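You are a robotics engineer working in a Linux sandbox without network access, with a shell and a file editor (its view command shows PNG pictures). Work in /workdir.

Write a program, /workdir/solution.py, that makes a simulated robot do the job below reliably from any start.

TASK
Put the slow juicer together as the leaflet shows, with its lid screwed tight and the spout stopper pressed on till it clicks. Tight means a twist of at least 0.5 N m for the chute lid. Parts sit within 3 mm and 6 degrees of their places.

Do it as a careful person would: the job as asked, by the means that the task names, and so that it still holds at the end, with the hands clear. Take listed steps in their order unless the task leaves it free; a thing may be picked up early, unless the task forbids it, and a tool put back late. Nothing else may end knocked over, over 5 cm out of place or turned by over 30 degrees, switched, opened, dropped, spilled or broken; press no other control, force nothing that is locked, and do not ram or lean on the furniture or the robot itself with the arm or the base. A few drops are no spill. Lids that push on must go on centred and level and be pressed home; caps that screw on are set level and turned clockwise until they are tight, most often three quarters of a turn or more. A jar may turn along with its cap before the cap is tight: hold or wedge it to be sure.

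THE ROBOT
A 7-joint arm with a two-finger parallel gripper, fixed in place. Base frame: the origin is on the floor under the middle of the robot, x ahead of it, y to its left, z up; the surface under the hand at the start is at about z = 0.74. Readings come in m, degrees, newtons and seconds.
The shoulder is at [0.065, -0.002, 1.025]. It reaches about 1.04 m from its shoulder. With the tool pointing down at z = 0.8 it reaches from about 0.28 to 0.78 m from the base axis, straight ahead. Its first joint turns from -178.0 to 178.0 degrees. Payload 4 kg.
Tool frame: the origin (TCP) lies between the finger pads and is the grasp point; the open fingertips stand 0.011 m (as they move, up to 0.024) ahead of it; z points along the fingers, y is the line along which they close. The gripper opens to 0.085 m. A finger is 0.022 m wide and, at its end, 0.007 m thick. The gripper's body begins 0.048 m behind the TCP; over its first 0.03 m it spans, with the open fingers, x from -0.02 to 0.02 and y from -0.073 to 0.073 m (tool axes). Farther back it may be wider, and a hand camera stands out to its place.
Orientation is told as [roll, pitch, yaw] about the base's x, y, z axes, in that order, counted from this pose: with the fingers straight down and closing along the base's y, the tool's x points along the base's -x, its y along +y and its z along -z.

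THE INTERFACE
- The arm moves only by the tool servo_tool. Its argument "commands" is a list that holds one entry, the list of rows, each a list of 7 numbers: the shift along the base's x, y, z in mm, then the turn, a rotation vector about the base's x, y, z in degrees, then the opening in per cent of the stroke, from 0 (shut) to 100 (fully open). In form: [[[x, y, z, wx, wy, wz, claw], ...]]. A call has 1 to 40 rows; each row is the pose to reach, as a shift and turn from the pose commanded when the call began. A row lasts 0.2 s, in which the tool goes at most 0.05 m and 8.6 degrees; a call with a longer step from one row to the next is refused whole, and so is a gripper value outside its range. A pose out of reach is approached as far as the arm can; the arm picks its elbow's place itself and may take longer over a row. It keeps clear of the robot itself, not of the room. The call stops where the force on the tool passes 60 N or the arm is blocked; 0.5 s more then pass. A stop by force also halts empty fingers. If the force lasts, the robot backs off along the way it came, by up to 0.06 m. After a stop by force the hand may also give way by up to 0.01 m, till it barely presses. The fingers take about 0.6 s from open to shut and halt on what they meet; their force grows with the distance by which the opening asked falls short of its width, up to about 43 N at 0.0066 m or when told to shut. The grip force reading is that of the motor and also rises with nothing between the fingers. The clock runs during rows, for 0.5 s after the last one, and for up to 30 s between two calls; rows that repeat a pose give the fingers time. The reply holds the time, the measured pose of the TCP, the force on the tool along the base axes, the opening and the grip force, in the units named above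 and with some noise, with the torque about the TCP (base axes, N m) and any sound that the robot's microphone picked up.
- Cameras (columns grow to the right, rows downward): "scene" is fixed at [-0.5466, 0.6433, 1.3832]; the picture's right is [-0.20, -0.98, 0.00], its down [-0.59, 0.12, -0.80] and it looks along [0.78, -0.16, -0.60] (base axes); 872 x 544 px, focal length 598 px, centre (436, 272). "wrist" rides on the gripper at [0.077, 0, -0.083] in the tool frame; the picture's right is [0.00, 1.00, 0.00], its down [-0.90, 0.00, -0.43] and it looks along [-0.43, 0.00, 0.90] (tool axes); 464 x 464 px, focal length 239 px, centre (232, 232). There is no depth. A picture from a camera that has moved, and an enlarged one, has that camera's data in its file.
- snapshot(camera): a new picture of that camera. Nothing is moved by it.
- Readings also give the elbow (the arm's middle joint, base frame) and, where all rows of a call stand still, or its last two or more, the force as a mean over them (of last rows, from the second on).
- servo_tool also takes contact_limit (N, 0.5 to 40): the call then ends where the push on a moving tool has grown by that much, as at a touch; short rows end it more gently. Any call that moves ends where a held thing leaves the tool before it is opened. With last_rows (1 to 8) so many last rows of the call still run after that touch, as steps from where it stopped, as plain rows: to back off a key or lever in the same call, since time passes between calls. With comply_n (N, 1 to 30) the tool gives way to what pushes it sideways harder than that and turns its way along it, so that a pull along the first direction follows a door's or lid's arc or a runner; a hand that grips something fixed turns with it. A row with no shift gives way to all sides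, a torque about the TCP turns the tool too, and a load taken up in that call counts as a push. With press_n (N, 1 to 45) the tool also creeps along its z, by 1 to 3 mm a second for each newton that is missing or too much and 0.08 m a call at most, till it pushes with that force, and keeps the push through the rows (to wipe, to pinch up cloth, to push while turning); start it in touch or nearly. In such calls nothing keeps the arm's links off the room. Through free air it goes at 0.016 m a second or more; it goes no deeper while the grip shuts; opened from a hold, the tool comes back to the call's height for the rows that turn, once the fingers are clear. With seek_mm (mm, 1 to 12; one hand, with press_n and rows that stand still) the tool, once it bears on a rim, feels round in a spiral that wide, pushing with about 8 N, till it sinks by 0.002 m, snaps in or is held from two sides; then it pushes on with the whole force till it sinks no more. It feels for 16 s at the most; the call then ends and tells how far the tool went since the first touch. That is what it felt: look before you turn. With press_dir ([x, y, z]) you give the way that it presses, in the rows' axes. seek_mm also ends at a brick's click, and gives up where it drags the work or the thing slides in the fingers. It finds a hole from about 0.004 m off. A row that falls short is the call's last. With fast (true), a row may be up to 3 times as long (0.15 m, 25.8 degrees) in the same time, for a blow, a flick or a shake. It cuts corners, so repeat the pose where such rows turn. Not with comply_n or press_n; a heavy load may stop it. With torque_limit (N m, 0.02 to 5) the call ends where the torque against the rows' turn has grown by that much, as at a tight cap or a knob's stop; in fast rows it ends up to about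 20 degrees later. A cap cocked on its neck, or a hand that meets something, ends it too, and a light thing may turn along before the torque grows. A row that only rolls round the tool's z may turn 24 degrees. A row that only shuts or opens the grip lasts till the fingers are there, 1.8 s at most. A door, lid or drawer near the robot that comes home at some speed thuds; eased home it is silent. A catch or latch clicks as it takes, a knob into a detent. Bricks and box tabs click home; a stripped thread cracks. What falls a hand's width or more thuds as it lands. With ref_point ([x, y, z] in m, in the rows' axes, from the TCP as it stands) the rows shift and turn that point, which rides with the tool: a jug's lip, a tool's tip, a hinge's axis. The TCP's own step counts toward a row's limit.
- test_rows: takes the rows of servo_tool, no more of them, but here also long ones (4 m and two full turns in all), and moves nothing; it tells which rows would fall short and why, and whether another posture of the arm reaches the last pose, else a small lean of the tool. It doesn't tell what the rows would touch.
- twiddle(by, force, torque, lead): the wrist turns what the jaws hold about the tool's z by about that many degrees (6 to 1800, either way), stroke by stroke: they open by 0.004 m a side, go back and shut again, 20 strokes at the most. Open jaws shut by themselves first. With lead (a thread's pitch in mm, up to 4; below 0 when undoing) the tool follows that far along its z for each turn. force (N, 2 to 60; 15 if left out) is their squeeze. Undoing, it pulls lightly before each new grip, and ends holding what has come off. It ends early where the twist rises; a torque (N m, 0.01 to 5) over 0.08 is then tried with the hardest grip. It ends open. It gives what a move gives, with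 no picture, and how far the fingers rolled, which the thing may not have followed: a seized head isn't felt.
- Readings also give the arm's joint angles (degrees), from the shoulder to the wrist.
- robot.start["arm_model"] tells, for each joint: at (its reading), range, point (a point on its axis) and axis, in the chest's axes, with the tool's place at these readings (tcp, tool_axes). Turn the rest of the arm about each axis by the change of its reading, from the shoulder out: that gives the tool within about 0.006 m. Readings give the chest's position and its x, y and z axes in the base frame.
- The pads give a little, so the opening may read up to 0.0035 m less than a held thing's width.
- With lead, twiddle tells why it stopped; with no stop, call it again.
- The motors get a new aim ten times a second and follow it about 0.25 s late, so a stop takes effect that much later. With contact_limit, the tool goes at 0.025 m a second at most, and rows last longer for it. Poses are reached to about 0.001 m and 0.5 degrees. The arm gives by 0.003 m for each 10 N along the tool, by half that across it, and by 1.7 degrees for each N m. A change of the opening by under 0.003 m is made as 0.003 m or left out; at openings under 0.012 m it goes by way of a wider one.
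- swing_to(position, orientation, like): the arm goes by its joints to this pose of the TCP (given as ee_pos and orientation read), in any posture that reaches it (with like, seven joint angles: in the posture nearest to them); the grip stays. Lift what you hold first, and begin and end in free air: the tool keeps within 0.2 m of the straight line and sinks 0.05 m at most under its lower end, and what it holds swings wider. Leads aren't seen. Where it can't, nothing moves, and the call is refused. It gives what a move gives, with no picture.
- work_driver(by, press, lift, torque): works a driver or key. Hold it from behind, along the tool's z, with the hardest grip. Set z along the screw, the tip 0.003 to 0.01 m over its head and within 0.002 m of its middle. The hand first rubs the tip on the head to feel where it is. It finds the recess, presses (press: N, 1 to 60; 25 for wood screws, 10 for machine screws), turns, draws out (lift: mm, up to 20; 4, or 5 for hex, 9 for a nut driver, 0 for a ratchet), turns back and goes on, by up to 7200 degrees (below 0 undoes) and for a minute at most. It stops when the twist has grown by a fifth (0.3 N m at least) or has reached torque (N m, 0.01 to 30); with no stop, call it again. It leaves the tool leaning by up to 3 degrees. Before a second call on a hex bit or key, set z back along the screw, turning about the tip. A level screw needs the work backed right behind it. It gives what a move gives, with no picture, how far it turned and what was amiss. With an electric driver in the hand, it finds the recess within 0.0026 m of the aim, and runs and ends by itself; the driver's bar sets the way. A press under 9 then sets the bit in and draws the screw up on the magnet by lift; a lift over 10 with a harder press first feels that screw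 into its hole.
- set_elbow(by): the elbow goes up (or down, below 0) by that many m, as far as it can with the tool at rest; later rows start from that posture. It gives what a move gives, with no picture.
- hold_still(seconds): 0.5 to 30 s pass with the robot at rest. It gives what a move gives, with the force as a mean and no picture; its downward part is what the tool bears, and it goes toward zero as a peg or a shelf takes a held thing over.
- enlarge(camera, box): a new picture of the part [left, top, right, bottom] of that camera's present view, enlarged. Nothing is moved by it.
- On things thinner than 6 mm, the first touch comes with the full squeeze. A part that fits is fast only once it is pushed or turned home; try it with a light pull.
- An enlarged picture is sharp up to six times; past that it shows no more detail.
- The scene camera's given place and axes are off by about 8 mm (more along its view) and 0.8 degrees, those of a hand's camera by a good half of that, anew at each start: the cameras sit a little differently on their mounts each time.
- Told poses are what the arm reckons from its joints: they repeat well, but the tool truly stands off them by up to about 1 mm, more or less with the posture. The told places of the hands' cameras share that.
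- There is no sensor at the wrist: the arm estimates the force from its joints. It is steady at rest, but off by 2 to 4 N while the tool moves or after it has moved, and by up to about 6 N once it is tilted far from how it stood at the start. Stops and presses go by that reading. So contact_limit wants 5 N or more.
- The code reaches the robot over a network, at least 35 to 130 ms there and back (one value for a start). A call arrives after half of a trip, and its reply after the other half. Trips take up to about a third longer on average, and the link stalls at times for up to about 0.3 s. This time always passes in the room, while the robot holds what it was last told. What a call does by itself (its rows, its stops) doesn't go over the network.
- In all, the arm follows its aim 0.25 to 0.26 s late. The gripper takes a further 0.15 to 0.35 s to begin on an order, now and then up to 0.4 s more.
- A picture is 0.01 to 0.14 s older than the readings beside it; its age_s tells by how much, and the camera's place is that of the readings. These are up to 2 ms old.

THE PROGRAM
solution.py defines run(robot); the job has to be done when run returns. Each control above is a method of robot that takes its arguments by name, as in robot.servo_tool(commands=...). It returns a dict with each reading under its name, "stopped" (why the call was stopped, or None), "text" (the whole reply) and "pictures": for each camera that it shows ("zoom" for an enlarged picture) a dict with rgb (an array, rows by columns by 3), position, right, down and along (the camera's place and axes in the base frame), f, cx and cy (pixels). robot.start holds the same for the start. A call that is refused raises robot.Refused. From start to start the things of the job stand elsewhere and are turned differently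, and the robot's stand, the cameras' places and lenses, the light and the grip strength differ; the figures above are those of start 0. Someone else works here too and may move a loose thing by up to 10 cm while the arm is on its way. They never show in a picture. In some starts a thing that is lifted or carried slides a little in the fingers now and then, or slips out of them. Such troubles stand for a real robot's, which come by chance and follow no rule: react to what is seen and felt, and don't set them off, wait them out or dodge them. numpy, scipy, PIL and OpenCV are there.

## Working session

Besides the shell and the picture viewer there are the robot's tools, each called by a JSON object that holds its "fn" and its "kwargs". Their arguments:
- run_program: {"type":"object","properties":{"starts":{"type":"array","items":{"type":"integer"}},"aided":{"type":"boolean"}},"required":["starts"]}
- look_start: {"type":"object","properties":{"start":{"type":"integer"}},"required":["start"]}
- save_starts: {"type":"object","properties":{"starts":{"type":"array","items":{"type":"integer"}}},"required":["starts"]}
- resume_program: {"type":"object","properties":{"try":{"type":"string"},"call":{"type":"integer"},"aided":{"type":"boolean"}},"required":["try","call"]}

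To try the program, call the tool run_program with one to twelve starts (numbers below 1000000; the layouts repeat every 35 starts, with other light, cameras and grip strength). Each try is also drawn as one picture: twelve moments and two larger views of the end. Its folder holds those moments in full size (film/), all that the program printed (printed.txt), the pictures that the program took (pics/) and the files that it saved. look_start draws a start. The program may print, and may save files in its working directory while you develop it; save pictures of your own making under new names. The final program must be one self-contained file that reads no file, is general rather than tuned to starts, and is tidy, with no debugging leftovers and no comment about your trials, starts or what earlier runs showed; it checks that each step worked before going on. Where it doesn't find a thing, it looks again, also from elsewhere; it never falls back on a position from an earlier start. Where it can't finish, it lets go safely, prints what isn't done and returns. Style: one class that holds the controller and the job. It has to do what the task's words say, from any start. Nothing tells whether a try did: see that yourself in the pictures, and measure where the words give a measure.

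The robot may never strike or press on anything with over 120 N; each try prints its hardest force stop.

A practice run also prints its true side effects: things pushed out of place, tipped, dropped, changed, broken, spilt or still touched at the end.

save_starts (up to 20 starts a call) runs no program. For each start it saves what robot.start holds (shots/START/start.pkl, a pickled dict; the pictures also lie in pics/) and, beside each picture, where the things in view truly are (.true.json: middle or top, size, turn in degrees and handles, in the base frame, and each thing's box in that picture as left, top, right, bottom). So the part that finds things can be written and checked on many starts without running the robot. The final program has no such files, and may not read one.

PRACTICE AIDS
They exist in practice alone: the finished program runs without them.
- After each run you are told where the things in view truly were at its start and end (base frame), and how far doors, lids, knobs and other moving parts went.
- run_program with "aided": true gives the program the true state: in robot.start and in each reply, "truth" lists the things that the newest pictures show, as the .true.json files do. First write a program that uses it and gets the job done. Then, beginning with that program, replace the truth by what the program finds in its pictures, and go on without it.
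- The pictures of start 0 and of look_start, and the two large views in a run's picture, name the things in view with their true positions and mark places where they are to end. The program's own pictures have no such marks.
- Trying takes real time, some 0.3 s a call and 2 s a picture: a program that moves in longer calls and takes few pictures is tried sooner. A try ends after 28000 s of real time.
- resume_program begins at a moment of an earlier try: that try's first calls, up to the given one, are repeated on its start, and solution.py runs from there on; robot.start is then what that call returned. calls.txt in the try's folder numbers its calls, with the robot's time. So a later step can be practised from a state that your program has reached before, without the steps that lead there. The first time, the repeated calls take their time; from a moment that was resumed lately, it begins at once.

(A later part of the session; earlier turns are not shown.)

```bash
cd /workdir && ls . dev src && wc -l src/*.py && cat src/a_geom.py src/b_parts.py
```

```text
.:
__pycache__
dev
pics
runs
shots
solution.py
src
start0
tmp

dev:
__pycache__
aided.py
arm0.py
build.sh
built.py
ed.py
log.py
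lv.py
meas.py
mech.py
off.py
press.py
sum.sh
x1.py
x2.py

src:
a_geom.py
b_parts.py
c_arm.py
d_sight.py
e_job.py
   97 src/a_geom.py
  135 src/b_parts.py
  105 src/c_arm.py
  311 src/d_sight.py
  529 src/e_job.py
 1177 total
"""Puts the slow juicer together, part by part in the order of its leaflet.

Lengths are in mm and angles in degrees. A pose is a 4 x 4 matrix; a part's own frame has its
origin in the middle of its foot and z up its axis. Parts are found by matching the edges and
colours of simple solid models to the pictures of the hand camera.
"""
from types import SimpleNamespace

import cv2
import numpy as np
from numpy.linalg import inv, norm
from scipy.spatial import ConvexHull, cKDTree
from scipy.spatial.transform import Rotation

TABLE, TRAY, TRAY_RIM, OVER_PARTS = 740.0, 744.0, 756.0, 850.0
SHOULDER = np.array([60.0, 0.0, 1025.0])
UPPER_ARM, FOREARM, WRIST_TO_TCP = 421.0, 314.0, 310.0
STROKE = 85.3
STEEPEST_LEAN = 63.0
DOWN = np.diag([-1.0, 1.0, -1.0, 1.0])


# ---------------------------------------------------------------- geometry

def pose(shift=(0, 0, 0), turn=(0, 0, 0)):
    """The pose, or stack of poses, with this translation and rotation vector."""
    shift, turn = np.broadcast_arrays(np.asarray(shift, float), np.asarray(turn, float))
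    result = np.zeros(shift.shape[:-1] + (4, 4))
    result[..., :3, :3] = Rotation.from_rotvec(np.radians(turn)).as_matrix()
    result[..., :3, 3] = shift
    result[..., 3, 3] = 1
    return result


def spin(angle):
    return pose(turn=(0, 0, angle))


def raised(at, height):
    return pose((0, 0, height)) @ at


def swung(at, pivot, turn):
    return pose(pivot, turn) @ pose(np.negative(pivot)) @ at


def apply(at, points):
    return np.asarray(points) @ at[:3, :3].T + at[:3, 3]


def unit(vectors):
    return vectors / (norm(vectors, axis=-1, keepdims=True) + 1e-9)


def ring(angles):
    return np.stack([np.cos(angles), np.sin(angles), np.zeros_like(angles)], -1)


def heading(vector):
    return np.degrees(np.arctan2(vector[1], vector[0]))


def wrapped(angle):
    return (angle + 180) % 360 - 180


def turn_of(at):
    return Rotation.from_matrix(at[:3, :3]).as_rotvec(degrees=True)


def angle_between(a, b):
    return np.degrees(np.arccos(np.clip(unit(a) @ unit(b), -1, 1)))


def tilt_of(at):
    return np.degrees(np.arccos(np.clip(at[2, 2], -1, 1)))


def yaw_of(at):
    """The turn about the vertical that is left when the tilt is taken out."""
    return np.degrees(np.arctan2(at[1, 0] - at[0, 1], at[0, 0] + at[1, 1]))


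def grid(*axes):
    return np.stack(np.meshgrid(*axes, indexing="ij"), -1).reshape(-1, len(axes)).astype(float)


def span(reach, step):
    return np.arange(-round(reach / step), round(reach / step) + 1) * step


def tumbles(step):
    """Turns that point a part's axis every way, about step apart."""
    return [spin(yaw) @ pose(turn=(0, tilt, 0)) for tilt in range(0, 181, step)
            for yaw in np.linspace(0, 360, int(360 / step * np.sin(np.radians(tilt))) + 1, endpoint=False)]


# ---------------------------------------------------------------- the parts

# A colour: its hue, how far the hue may differ, and the saturations and relative brightnesses
# at which it does not fit and at which it fits fully.
COLOURS = {
    "black": (0, 180, (-1, 0), (0.65, 0.45)),
    "pale": (0, 180, (0.6, 0.45), (0.3, 0.5)),
    "red": (0, 14, (0.35, 0.5), (0.05, 0.15)),
    "brown": (22, 10, (0.4, 0.55), (0.9, 0.7)),
    "yellow": (46, 10, (0.55, 0.7), (0.1, 0.2)),
    "green": (100, 35, (0.25, 0.4), (0.03, 0.1)),
}


def lathe(profile, edges, colour=None, x=0, clear=False, sides=True):
    """A solid of revolution about the vertical through (x, 0).

    profile lists its (radius, height) corners, edges those of them that show as a circle.
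    """
    profile, centre = np.array(profile, float), np.array([x, 0.0, 0.0])
    skin = []
    for a, b in zip(profile, profile[1:]):
        count = int(norm(b - a) / 7) + 1
        for r, z in a + np.outer(np.arange(count) + 0.5, b - a) / count:
            skin.append(r * ring(np.linspace(0, 2 * np.pi, int(r) + 4, endpoint=False)) + (x, 0, z))
    return SimpleNamespace(profile=profile, circles=profile[list(edges)], centre=centre, faces=None,
                           colour=colour, clear=clear, sides=sides, skin=np.vstack(skin))


def block(xs, ys, zs, colour=None, rounding=(0, 0)):
    """A box; its upright edges at the low and the high end of x may be rounded."""
    corners = []
    for sx, sy, z in grid((-1, 1), (-1, 1), zs):
        r = rounding[int(sx > 0)]
        arc = r * (ring(np.linspace(0, np.pi / 2, 7 if r else 1)) - (1, 1, 0)) * (sx, sy, 0)
        corners.append(arc + (xs[int(sx > 0)], ys[int(sy > 0)], z))
    corners = np.vstack(corners)
    faces = ConvexHull(corners).equations
    skin = grid(*[np.linspace(a + 2, b - 2, int((b - a) / 12) + 2) for a, b in (xs, ys, zs)])
    skin = skin[(skin @ faces[:, :3].T + faces[:, 3]).max(1) < 0]
    return SimpleNamespace(corners=corners, faces=faces, colour=colour, clear=False, skin=skin)


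def grip(z, bite, width, release=12, leans=(0, 60), radius=0, slope=0, floor=-np.inf):
    """A way to hold a part: the pads meet at (radius, z) and reach bite past that point.

    The fingers may lean off the part's axis by leans, keep above floor and open by release to let go.
    """
    opening, release = min(STROKE, width + 21), width + release
    return SimpleNamespace(**locals())


def seat(host, x, z, entry, caught, drop=0):
    """Where a part's foot ends: at x on its host and z over the table.

    It may first touch at the height entry, can only go home from under caught, and is let go drop early.
    """
    return SimpleNamespace(**locals())


def part(name, solids, seat=None, grips=(), keyed=False):
    """Only the first grip suits the seat; the others serve to stand a fallen part up."""
    skin = np.vstack([solid.skin for solid in solids])
    radius, height = np.vstack([solid.profile for solid in solids if solid.faces is None]).max(0)
    middle, tree = np.array([0, 0, height / 2]), cKDTree(skin)
    size = norm(skin - middle, axis=1).max()
    good_fit = 0.42 if solids[0].clear else 0.48
    return SimpleNamespace(**locals())


def resting(thing, turned, place):
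    """The part, turned like that, with its middle over a place and its lowest point level with it."""
    x, y, _ = apply(turned, thing.middle)
    return pose(np.subtract(place, (x, y, apply(turned, thing.skin)[:, 2].min()))) @ turned


BASE = part("base", [
    lathe([(66, 0), (66, 60), (64, 95), (60.5, 115), (0, 115)], (), "red", sides=False),
    lathe([(61.2, 115.2), (61.2, 122.3), (58, 122.5), (56.5, 119.5)], (0, 1, 2)),
    lathe([(6.1, 115), (6.1, 151.5), (4, 155), (0, 155)], (1, 2)),
    block((-149.8, 149.8), (-44.4, 44.4), (1, 9.4), "black", (22, 40)),
    block((-13, -8), (-70, -60), (108, 133), "black"),
    block((8, 13), (-70, -60), (108, 133), "black"),
], keyed=True)
CUP = [(0, 0), (30, 0), (31.5, 85), (28.5, 85), (27, 4), (0, 4)]
CUP_GRIPS = [grip(75, 15, 62.4, 14), grip(20, 15, 60.7, leans=(60, 170))]
JUICE_CUP = part("juice cup", [lathe(CUP, (1, 2, 3, 4), "pale", clear=True)],
                 seat(BASE, -108, 9.7, 14, 12), CUP_GRIPS)
PULP_CUP = part("pulp cup", [lathe(CUP, (1, 2, 3), "black")], seat(BASE, 108, 9.7, 14, 12), CUP_GRIPS)
SIEVE = part("foam sieve", [
    lathe([(0, 0), (20, 0), (26.5, 15.5), (31.5, 16), (31.4, 24), (25.6, 24), (24, 16), (18, 2), (0, 2)],
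          (1, 3, 4, 5), "pale"),
], seat(JUICE_CUP, 0, 79, 95, 92, drop=8), [grip(20, 11, 62.8), grip(17, 11, 62.8, leans=(60, 170))])
BOWL = part("bowl", [
    lathe([(7, 0), (55.5, 1), (55.6, 74.8), (52.5, 75), (52.5, 4.5), (7.2, 3.6)], (1, 2, 3, 4, 5), clear=True),
    lathe([(7, 28), (7, 39), (0, 39)], (1,), "black", x=-88),
    block((55, 103), (-12, 12), (12, 33), "black"),
    block((-6, 6), (-69, -56), (9.5, 17.7), "red"),
], seat(BASE, 0, 115, 155, 119), [grip(64, 17, 4, 14, (0, 50), radius=54)], keyed=True)
STOPPER = part("spout stopper", [
    lathe([(7.5, 0), (10.5, 0), (10.5, 18), (0, 18)], (0, 1, 2), "green"),
], seat(BOWL, -88, 149, 155, 153.5, drop=4), [grip(13, 8.5, 20.8), grip(8, 8.5, 20.8, leans=(30, 170))])
SEAL = part("shaft seal", [
    lathe([(6.5, 0), (14, 0), (15, 1), (15, 11), (14, 12), (6.5, 11.2), (6.5, 0)], (0, 2, 3, 5), "yellow"),
], seat(BASE, 0, 120, 155, 152, drop=25), [grip(8.8, 5.8, 30, 8)])
CAGE = part("wiper cage", [
    lathe([(46, 48.3), (50.8, 48.3), (50.8, 58), (48, 58), (46, 55), (46, 48.3)], (0, 1, 2, 3), "pale"),
    lathe([(46, 0), (50.8, 2), (50.8, 8), (46, 8), (46, 0)], (0, 1, 2, 3), "pale"),
], seat(BOWL, 0, 120, 190, 186, drop=23),
    [grip(55.5, 5.5, 6, 8, radius=48.5), grip(3, 5.5, 6, 8, (120, 170), radius=48.5)])
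BASKET = part("strainer basket", [
    lathe([(44.5, 52), (44.8, 65.7), (41.8, 66), (41.4, 52.5)], (0, 1, 2, 3), "black"),
    lathe([(41.4, 52.5), (28, 4), (16.4, 3), (16.4, 0), (30, 0), (43.5, 52)], (2, 4)),
], seat(CAGE, 0, 120, 190, 170, drop=19),
    [grip(62.5, 7.5, 4.8, 8, radius=43), grip(4, 8, 63, leans=(60, 170))])
AUGER = part("auger", [
    lathe([(0, 0), (22, 0), (27, 38), (12, 48.3)], (2, 3), "brown", sides=False),
    lathe([(12, 48.3), (9, 48.3), (9, 60), (0, 60)], (1, 2), "brown"),
], seat(BASE, 0, 132, 186, 149), [grip(56.5, 6.5, 18, floor=48), grip(34, 10, 54, leans=(0, 170))])
LID = part("chute lid", [
    lathe([(59.5, 0), (59.5, 13), (58.9, 13.6), (23.5, 30), (23.4, 80), (21, 80), (21, 28.2), (56.3, 10)],
          (0, 2, 4, 5, 6, 7), "pale", clear=True),
], seat(BOWL, 0, 180, 193, 188, drop=5), [grip(69, 19, 47.2, 15, (0, 100), floor=33)])
HOPPER = part("hopper", [
    lathe([(24.7, 0.8), (28, 0), (28.2, 17.5), (46.5, 38.5), (46.5, 40), (43, 40), (21.1, 17), (21.1, 14),
           (24.7, 14), (24.7, 0.8)], (0, 1, 4, 5, 6), "black"),
], seat(LID, 0, 246, 260, 255),
    [grip(32.5, 9, 5.6, 16, (0, 35), radius=38.6, slope=44), grip(5, 8, 56.3, leans=(80, 170))])
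PUSHER = part("pusher", [
    lathe([(0, 0), (20, 0), (20, 62), (26, 63), (26, 65.6), (13, 71), (13, 83), (16.1, 90), (15, 96), (0, 96)],
          (1, 4, 7, 8), "red"),
], seat(HOPPER, 0, 206, 286, 250), [grip(90, 11, 31.6, 14, floor=73), grip(20, 10, 40, leans=(60, 170))])
STEPS = [JUICE_CUP, PULP_CUP, SIEVE, BOWL, STOPPER, SEAL, CAGE, BASKET, AUGER, LID, HOPPER, PUSHER]
```

```bash
cd /workdir && cat src/c_arm.py src/d_sight.py
```

```text
# ---------------------------------------------------------------- the arm and its hand

def tip_ahead(opening):
    """How far the fingertips stand ahead of the TCP: the fingers swing on parallel links."""
    return np.sqrt(57.15 ** 2 - (opening / 2 - 6.2) ** 2) - 33.15


def hand_balls(opening):
    """Balls (x, y, z, radius) that fill the fingers, the hand and its camera, in the tool frame."""
    half, tip = opening / 2, tip_ahead(opening)
    side = [(x, half + r, tip - back, r) for x in (-7, 7) for r, back in ((4, 4), (7, 17), (7, 30))]
    side += [(0, half + 17, tip - 52, 14), (0, half / 2 + 37, tip / 2 - 61, 14), (0, 58, -72, 14),
             (70, 25, -100, 20)]
    body = [(0, 0, -68, 20)] + [(0, 0, -back, 44) for back in range(115, 340, 40)]
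    return np.vstack([side, np.array(side) * (1, -1, 1, 1), body])


def in_reach(points):
    return abs(norm((points - SHOULDER)[..., :2], axis=-1) - 600) < 370


def wrist_of(tool):
    return apply(tool, (0, 0, -WRIST_TO_TCP)) - SHOULDER


def roll_of(tool):
    """About what the last joint reads at this pose."""
    return wrapped(yaw_of(tool @ DOWN) - heading(wrist_of(tool)) - 180)


def strain(tool):
    """0 for an easy pose of the tool, more towards the arm's limits, infinite beyond them."""
    wrist = wrist_of(tool)
    stretch, roll = norm(wrist), abs(roll_of(tool))
    if stretch > 724 or norm(wrist[:2]) < 230 or roll > 140:
        return np.inf
    slope = np.arcsin(wrist[2] / stretch) - np.arccos(
        min(1, (stretch ** 2 + FOREARM ** 2 - UPPER_ARM ** 2) / (2 * stretch * FOREARM)))
    bend = angle_between(np.append(np.cos(slope) * unit(wrist[:2]), np.sin(slope)), tool[:3, 2])
    if bend > 112:
        return np.inf
    return max(0, stretch - 705) / 8 + max(0, bend - 102) / 4 + (roll / 100) ** 4


def hand_over(point, roll, lean=0):
    """The tool at a point, pointing down but for a lean away from the robot."""
    return pose(point, (0, 0, heading(point - SHOULDER))) @ pose(turn=(0, -lean, 0)) @ spin(180 + roll) @ DOWN


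def drawn_back(tool, distance):
    return tool @ pose((0, 0, -distance))


def crowding(tool, opening, obstacles):
    """0 where the hand has room on its way in, more the nearer it comes to the obstacles or the trays."""
    balls = hand_balls(opening)
    centres, radii = apply(tool, balls[:, :3]), balls[:, 3]
    gaps = np.min([obstacles.query(centres - back * tool[:3, 2], distance_upper_bound=60)[0]
                   for back in (0, 25)], 0)
    gaps = np.minimum(gaps, np.where(radii > 10, centres[:, 2] - TRAY_RIM, np.inf)) - radii
    return np.sum(np.maximum(0, 12 - gaps) ** 2 / 60 + 10 * np.maximum(0, 1 - gaps))


def hold_on(thing, grip, at, yaw, flip, lean):
    """The tool's pose in a part's frame, as deep as the fingertips can go, or None."""
    pivot = (spin(yaw) @ pose((0, grip.radius, grip.z), (-grip.slope, 0, 0)) @ spin(flip)
             @ pose(turn=(0, lean, 0)) @ DOWN)
    if tilt_of(at @ pivot @ DOWN) > STEEPEST_LEAN:
        return None
    ground = apply(at, thing.skin)[:, 2].min() + 2
    balls = np.array([ball for ball in hand_balls(grip.width) if ball[3] > 10])
    for across in (0, -7, 7):
        for bite in np.arange(grip.bite, 2.4, -1):
            tips = grid((across - 11, across + 11), (-grip.width / 2 - 7, grip.width / 2 + 7), [bite])
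            if apply(pivot, tips)[:, 2].min() >= grip.floor and apply(at @ pivot, tips)[:, 2].min() >= ground:
                hold = pivot @ pose((across, 0, bite - tip_ahead(grip.width)))
                if (thing.tree.query(apply(hold, balls[:, :3]))[0] > balls[:, 3]).all():
                    return hold
    return None


def way_between(start, goal):
    """Poses one row apart that lead the wrist round the shoulder from start to goal."""
    def split(tool):
        wrist, level = wrist_of(tool), tool @ DOWN
        return np.array([heading(wrist), norm(wrist[:2]), tool[2, 3], roll_of(tool),
                         *turn_of(spin(-yaw_of(level)) @ level)])

    def join(bearing, radius, height, roll, *lean):
        tool = spin(bearing + roll + 180) @ pose((0, 0, height), lean) @ DOWN
        radius = min(radius, np.sqrt(max(728 ** 2 - wrist_of(tool)[2] ** 2, 0)))
        tool[:2, 3] = (radius * ring(np.radians(bearing)) - wrist_of(tool))[:2]
        return tool

    a, b = split(start), split(goal)
    count = 1
    while True:
        way = [start] + [join(*(a + (b - a) * i / count)) for i in range(1, count + 1)]
        longest = max(max(norm(q[:3, 3] - p[:3, 3]) / 40, norm(turn_of(q @ inv(p))) / 7.5)
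                      for p, q in zip(way, way[1:]))
        if longest <= 1 or count > 200:
            return way[1:]
        count = int(count * longest) + 1


# ---------------------------------------------------------------- what a model looks like

def outline(solid, eye, spacing):
    """Points and tangents of the edges of a solid as seen from eye, hidden ones included."""
    points, tangents, lines = [np.zeros((0, 3))], [np.zeros((0, 3))], []
    if solid.faces is None:
        for r, z in solid.circles:
            angles = np.linspace(0, 2 * np.pi, max(20, int(2 * np.pi * r / spacing)), endpoint=False)
            points.append(solid.centre + r * ring(angles) + (0, 0, z))
            tangents.append(ring(angles + np.pi / 2))
        x, y, z = eye - solid.centre
        for (r0, z0), (r1, z1) in zip(solid.profile, solid.profile[1:]):
            if solid.sides and z1 > z0 + 5:
                grazing = (r0 + (r1 - r0) * (z - z0) / (z1 - z0)) / (np.hypot(x, y) + 1e-9)
                if abs(grazing) < 0.9:
                    for out in ring(np.arctan2(y, x) + np.arccos(grazing) * np.array([-1, 1])):
                        lines.append(solid.centre + [r0 * out + (0, 0, z0), r1 * out + (0, 0, z1)])
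    else:
        rays = solid.corners - eye
        axes = np.linalg.svd(rays.mean(0)[None])[2]
        hull = cv2.convexHull(np.float32(rays @ axes[1:].T / (rays @ axes[:1].T)), returnPoints=False)
        lines = zip(solid.corners[hull[:, 0]], solid.corners[np.roll(hull[:, 0], 1)])
    for a, b in lines:
        count = int(norm(b - a) / spacing + 0.7)
        points.append(a + np.outer(np.arange(count) + 0.5, b - a) / max(count, 1))
        tangents.append(np.tile(unit(b - a), (count, 1)))
    return np.vstack(points), np.vstack(tangents)


def hidden(solids, points, eye, or_veiled=False):
    """Which of the points the opaque solids hide from eye, or the clear ones veil."""
    rays = unit(eye - points)
    result = np.zeros(len(points), bool)
    for solid in solids:
        if solid.faces is not None:
            slope = rays @ solid.faces[:, :3].T + 1e-12
            meet = -(points @ solid.faces[:, :3].T + solid.faces[:, 3] + 0.3) / slope
            result |= np.where(slope < 0, meet, 0).max(1) < np.where(slope > 0, meet, np.inf).min(1)
        elif or_veiled or not solid.clear:
            (r0, z0), (r1, z1) = solid.profile[:-1].T, solid.profile[1:].T + [[0], [0.01]]
            (x, y, z), (u, v, w) = (points - solid.centre).T[..., None], rays.T[..., None]
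            flare = (r1 - r0) / (z1 - z0)
            radius = r0 + flare * (z - z0)
            a, b = u * u + v * v - (flare * w) ** 2 + 1e-12, x * u + y * v - radius * flare * w
            square = b * b - a * (x * x + y * y - radius * radius)
            for sign in (-1, 1):
                meet = (sign * np.sqrt(np.maximum(square, 0)) - b) / a
                along = (z + meet * w - z0) / (z1 - z0)
                result |= ((square > 0) & (meet > 1) & (along > 0) & (along < 1)).any(1)
    return result


def visible_edges(thing, at, eye):
    """The edge points and tangents of a part at a pose that it does not hide itself."""
    eye = apply(inv(at), eye)
    points, tangents = map(np.vstack, zip(*[outline(s, eye, thing.radius / 11) for s in thing.solids]))
    seen = ~hidden(thing.solids, points, eye)
    return apply(at, points[seen]), tangents[seen] @ at[:3, :3].T


def hand_mask(view):
    """1 where the hand camera's picture is free of the fingers, else 0."""
    half, tip = view.opening / 2, tip_ahead(view.opening)
    mask = np.ones(view.image.shape[:2], np.uint8)
    pieces = [(12, [(half - 0.7, tip + 1), (half + 8, tip + 1), (half + 15, tip - 10),
                    (half + 15, tip - 50), (half - 0.7, tip - 50)]),
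              (20, [(half - 1, tip - 39), (half + 14, tip - 36), (half + 33, tip - 45), (73, -75),
                    (60, -95), (4, -80)]),
              (20, [(0, -65), (20, -65), (60, -90), (0, -90)]), (38, [(0, -78), (40, -78), (40, -85), (0, -85)])]
    for depth, corners in pieces:
        for side in (-1, 1):
            points = [(x, side * y, z) for y, z in corners for x in (-depth, depth)]
            pixels = np.clip(project(view, apply(view.tool, points)), -3e4, 3e4)
            cv2.fillConvexPoly(mask, cv2.convexHull(pixels.astype(np.int32)), 0)
    return mask.astype(np.float32)


# ---------------------------------------------------------------- what a picture shows

def camera_of(picture):
    """The pose that a picture tells of its camera."""
    axes = Rotation.from_matrix(np.transpose([picture[k] for k in ("right", "down", "along")]))
    return pose(1000 * np.array(picture["position"]), axes.as_rotvec(degrees=True))


def view_of(picture, **more):
    image = cv2.GaussianBlur(np.float32(picture["rgb"]), (0, 0), 0.7)
    return SimpleNamespace(image=image, free=np.ones_like(image[..., 0]), maps={}, camera=camera_of(picture),
                           f=picture["f"], centre=(picture["cx"] - 0.5, picture["cy"] - 0.5), **more)


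def mounted(view, mount):
    """Sets up a view of the hand camera for this pose of the camera on the tool."""
    view.camera, view.maps = view.tool @ mount, {}
    view.free = hand_mask(view)
    return view


def project(view, points):
    local = apply(inv(view.camera), points)
    return np.float32(local[..., :2] / np.maximum(local[..., 2:], 1) * view.f + view.centre)


def sample(image, pixels):
    values = cv2.remap(image, pixels.reshape(len(pixels), -1, 2), None, cv2.INTER_LINEAR)
    return values.reshape(pixels.shape[:-1] + image.shape[2:])


def ramp(value, zero, one):
    return np.clip((value - zero) / (one - zero), 0, 1)


def colour_map(view, colour):
    """For each pixel, from 0 to 1, how well it fits the named colour."""
    if colour not in view.maps:
        hue, saturation, value = cv2.split(cv2.cvtColor(view.image / 255, cv2.COLOR_RGB2HSV))
        middle, half, saturations, values = COLOURS[colour]
        view.maps[colour] = np.float32(
            ramp(abs(wrapped(hue - middle)), half + 5, half) * view.free
            * ramp(saturation, *saturations) * ramp(value / np.percentile(value, 85), *values))
    return view.maps[colour]


def edge_maps(view, slack):
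    """For 12 directions: is there such an edge within slack pixels, more than usual thereabouts?"""
    if slack not in view.maps:
        dx, dy = (cv2.Scharr(view.image, -1, *order) / 32 for order in ((1, 0), (0, 1)))
        xx, xy, yy = (cv2.GaussianBlur(p.mean(2), (0, 0), 0.6) for p in (dx * dx, dx * dy, dy * dy))
        energy, across = xx + yy, np.degrees(np.arctan2(2 * xy, xx - yy))
        crest = ramp(energy / (cv2.GaussianBlur(energy, (0, 0), 2) + 1e-6), 0.6, 1.1)
        strength = crest * energy / (energy + 0.5 + 4 * np.percentile(energy, 35)) * view.free
        disc = cv2.getStructuringElement(cv2.MORPH_ELLIPSE, (2 * slack + 1,) * 2)
        maps = [cv2.dilate(np.float32(strength * np.exp(-(wrapped(across - 30 * k - 180) / 32) ** 2)), disc)
                for k in range(12)]
        maps = [(m - cv2.blur(m, (8 * slack + 13,) * 2)) * view.free for m in maps]
        view.maps[slack] = np.pad(np.array(maps)[:, 1:-1, 1:-1], ((0, 0), (1, 1), (1, 1)))
    return view.maps[slack]


def coloured_spots(thing, at):
    """Each colour of a part, with a few points that should show it."""
    return [(s.colour, apply(at, 0.92 * s.skin[::len(s.skin) // 37 + 1] + 0.08 * s.skin.mean(0)))
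            for s in thing.solids if s.colour]


def scan(thing, views, at, shifts, step):
    """Scores the part at a pose moved by each of the shifts, which lie about step apart."""
    edges, colours, room = np.zeros((3, len(shifts)))
    for view in views:
        height, width = view.free.shape
        middle = apply(at, thing.middle)
        if (abs(project(view, middle) - width / 2) > 0.65 * width).any():
            continue
        lens = np.array([[view.f, 0, view.centre[0] + 0.5], [0, view.f, view.centre[1] + 0.5], [0, 0, 1]])
        lens = lens @ inv(view.camera)[:3]
        moves = np.float32(lens[:, :3] @ shifts.T)[:, None]

        def pixels(points):
            u, v, w = np.float32(apply(lens, points).T)[..., None] + moves
            return (np.int32(np.clip(v / w, 0, height - 1)) * width + np.int32(np.clip(u / w, 0, width - 1)))

        points, tangents = visible_edges(thing, at, view.camera[:3, 3])
        points, tangents = points[::len(points) // 150 + 1], tangents[::len(points) // 150 + 1]
        direction = np.int32(np.round(heading((project(view, points + tangents) - project(view, points)).T) / 15))
        maps = edge_maps(view, int(np.clip(0.55 * step * view.f / apply(lens, middle)[2] + 0.4, 1, 9)))
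        edges += maps.take(pixels(points) + direction[:, None] % 12 * width * height).mean(0)
        for colour, spots in coloured_spots(thing, at):
            where = pixels(spots)
            colours += colour_map(view, colour).take(where).mean(0)
            room += view.free.take(where).mean(0)
    return edges * (colours + 0.02) / (room + 0.02)


def edge_offsets(thing, view, at, others, reach):
    """Looks across each edge of the model, up to reach mm, for the edge in the picture.

    Gives the points, the directions looked along, the offsets found and the trust in them.
    """
    eye = view.camera[:3, 3]
    points, tangents = visible_edges(thing, at, eye)
    seen = sample(view.free, project(view, points)) > 0.99
    for other, where in others:
        seen &= ~hidden(other.solids, apply(inv(where), points), apply(inv(where), eye))
    seen[0] = True
    points, tangents = points[seen], tangents[seen]
    normals = unit(np.cross(points - eye, tangents))
    pixel = max(norm(points.mean(0) - eye) / view.f, 0.12)
    reach = max(reach, 2 * pixel)
    steps = span(reach + 2 * pixel, pixel / 2)
    strip = (points[:, None, None] + steps[:, None, None] * normals[:, None, None]
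             + span(3 * pixel, 1.5 * pixel)[:, None] * tangents[:, None, None])
    strip = sample(view.image, project(view, strip))
    slope = norm((strip[:, 4:] - strip[:, :-4]).mean(2), axis=2)
    skew = norm(strip[:, 3:-3, -1] - strip[:, 3:-3, 0], axis=2)
    before, here, after = slope[:, :-2], slope[:, 1:-1], slope[:, 2:]
    offsets = steps[3:-3] + pixel / 4 * (after - before) / np.maximum(2 * here - before - after, 1e-6)
    doubt = 12 + 0.1 * here.max(1)[:, None] ** 2 + 0.7 * skew ** 2
    trust = (here > before) * (here >= after) * here ** 2 / (here ** 2 + doubt)
    best = np.arange(len(points)), np.argmax(trust * np.exp(-(steps[3:-3] / reach) ** 2), 1)
    return SimpleNamespace(points=points, normals=normals, trust=trust[best], share=seen.mean(),
                           offsets=np.clip(offsets[best], -reach, reach), blur=np.hypot(0.25, 0.5 * pixel))


def refine(thing, views, at, freedom, others=(), reach=3.0, prior=None, mount_freedom=(1e-3,) * 6):
    """Pulls a pose onto the edges in the views by robust least squares.

    freedom tells how far it may stray from the prior along and about the base's axes, and
    mount_freedom the same of the camera on the tool. The result holds the pose, the camera's
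    correction, the share of the part that is in sight and the quality of the match (0 to 1).
    """
    prior, nudge = at if prior is None else prior, np.eye(4)
    stiffness = np.diag(1 / np.square([*freedom, *mount_freedom]))
    for window in np.append(np.geomspace(reach, 1.0, 7), [1.0, 1.0]):
        middle = apply(at, thing.middle)
        strayed = np.concatenate([middle - apply(prior, thing.middle), turn_of(at @ inv(prior)),
                                  nudge[:3, 3], turn_of(nudge)])
        matrix, pull, fits, shares = stiffness.copy(), -stiffness @ strayed, [], []
        for view in views:
            view = SimpleNamespace(**{**vars(view), "camera": view.camera @ nudge})
            found = edge_offsets(thing, view, at, others, window)
            normals, eye, axes = found.normals, view.camera[:3, 3], view.camera[:3, :3]
            rows = np.hstack([normals, np.radians(np.cross(found.points - middle, normals)),
                              -normals @ axes, np.radians(np.cross(eye - found.points, normals)) @ axes])
            fits.append(found.trust / (1 + (found.offsets / max(window / 1.5, 2 * found.blur)) ** 2) ** 2)
            weights = fits[-1] / found.blur ** 2 / 10
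            matrix += rows.T * weights @ rows
            pull += rows.T @ (weights * found.offsets)
            shares.append(found.share)
        step = np.linalg.solve(matrix, pull)
        at = pose(middle + step[:3], step[3:6]) @ pose(-middle) @ at
        nudge = nudge @ pose(step[6:9], step[9:])
    colours = room = 0.02
    for view in views:
        for colour, spots in coloured_spots(thing, at):
            seen = np.ones(len(spots), bool)
            for other, where in others:
                seen &= ~hidden(other.solids, apply(inv(where), spots), apply(inv(where), view.camera[:3, 3]), True)
            colours += np.mean(seen * sample(colour_map(view, colour), project(view, spots)))
            room += np.mean(seen * sample(view.free, project(view, spots)))
    fits = np.concatenate(fits)
    quality = fits.sum() / (len(fits) + 5) * ramp(colours / room, 0.1, 0.5) * ramp(max(shares), 0, 0.25)
    return SimpleNamespace(at=at, nudge=nudge, share=max(shares), quality=quality,
                           evidence=quality * len(fits) ** 0.2)


def best_guesses(thing, views, poses, shifts, step, count, apart=0):
    """The best few (score, pose) out of the given poses moved by the shifts."""
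    ranked, best = [], []
    for at in poses:
        scores = scan(thing, views, at, shifts, step)
        for _ in range(count):
            top = scores.argmax()
            ranked.append((scores[top], pose(shifts[top]) @ at))
            scores[norm(shifts - shifts[top], axis=1) < max(apart, 2.5 * step)] = -np.inf
    for score, at in sorted(ranked, key=lambda entry: -entry[0]):
        if len(best) < count and all(norm(apply(at - other, thing.middle)) >= apart for _, other in best):
            best.append((score, at))
    return best


def sweep(thing, views, poses, shifts, step, count, apart=0):
    """Like best_guesses, where a keyed part may be turned any way about its axis."""
    if not thing.keyed:
        return best_guesses(thing, views, poses, shifts, step, count, apart)
    body = part(thing.name, [s for s in thing.solids if s.faces is None and not s.centre.any()])
    turned = [best_guesses(thing, views, [at @ spin(yaw) for yaw in range(0, 360, 5)], np.zeros((1, 3)), step + 2, 1)[0]
              for _, at in best_guesses(body, views, poses, shifts, step, count + 2, apart)]
    return sorted(turned, key=lambda entry: -entry[0])[:count]


def match(thing, views, guesses, freedom, **more):
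    """The best fit from the guesses; where the part may tilt, it is rocked out of false fits."""
    def best_of(poses):
        return max((refine(thing, views, at, freedom, **more) for at in poses), key=lambda fit: fit.evidence)

    best = best_of(at for _, at in guesses)
    if max(freedom[3:5]) > 1:
        best = best_of([best.at] + [best.at @ swung(np.eye(4), (0, 0, z), 3 * axis) for z in (0, thing.height)
                                    for axis in ring(np.radians(np.arange(0, 360, 60)))])
    return best


def red_patch(view):
    """Where the largest red patch in a view lies that could be the base, or None."""
    red = cv2.morphologyEx(np.uint8(colour_map(view, "red") > 0.5), cv2.MORPH_OPEN, np.ones((7, 7)))
    _, _, sizes, middles = cv2.connectedComponentsWithStats(red)
    for index in np.argsort(-sizes[1:, cv2.CC_STAT_AREA]) + 1:
        ray = view.camera[:3, :3] @ np.append((middles[index] - view.centre) / view.f, 1)
        depth = (TABLE + 85 - view.camera[2, 3]) / min(ray[2], -0.01)
        point = view.camera[:3, 3] + depth * ray
        if 3500 < sizes[index, cv2.CC_STAT_AREA] * (depth / view.f) ** 2 < 45000 and in_reach(point):
            return point
    return None


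def calibrated(views, rough, mount):
    """Fits the base and the camera's place on the tool to views taken from several sides.

    The camera's error turns with the hand while the base stays, which tells the two apart.
    """
    crown = part("crown", BASE.solids[1:3])
    rows, seen = [], []
    for view in views:
        shifts = grid(span(39, 3), span(39, 3), span(24, 4)) @ view.camera[:3, :3].T
        fit = match(crown, [view], best_guesses(crown, [view], [rough], shifts, 3, 3), (20, 20, 20, 0.1, 0.1, 0.1))
        rows.append(fit.quality ** 2 * np.hstack([np.eye(3)[:, :2], -view.camera[:3, :3]]))
        seen.append(fit.quality ** 2 * (fit.at[:3, 3] - (0, 0, TABLE)))
    x, y, *error = np.linalg.lstsq(np.vstack(rows), np.concatenate(seen), rcond=None)[0]
    return pose((x, y, TABLE)), mount @ pose(error)
```

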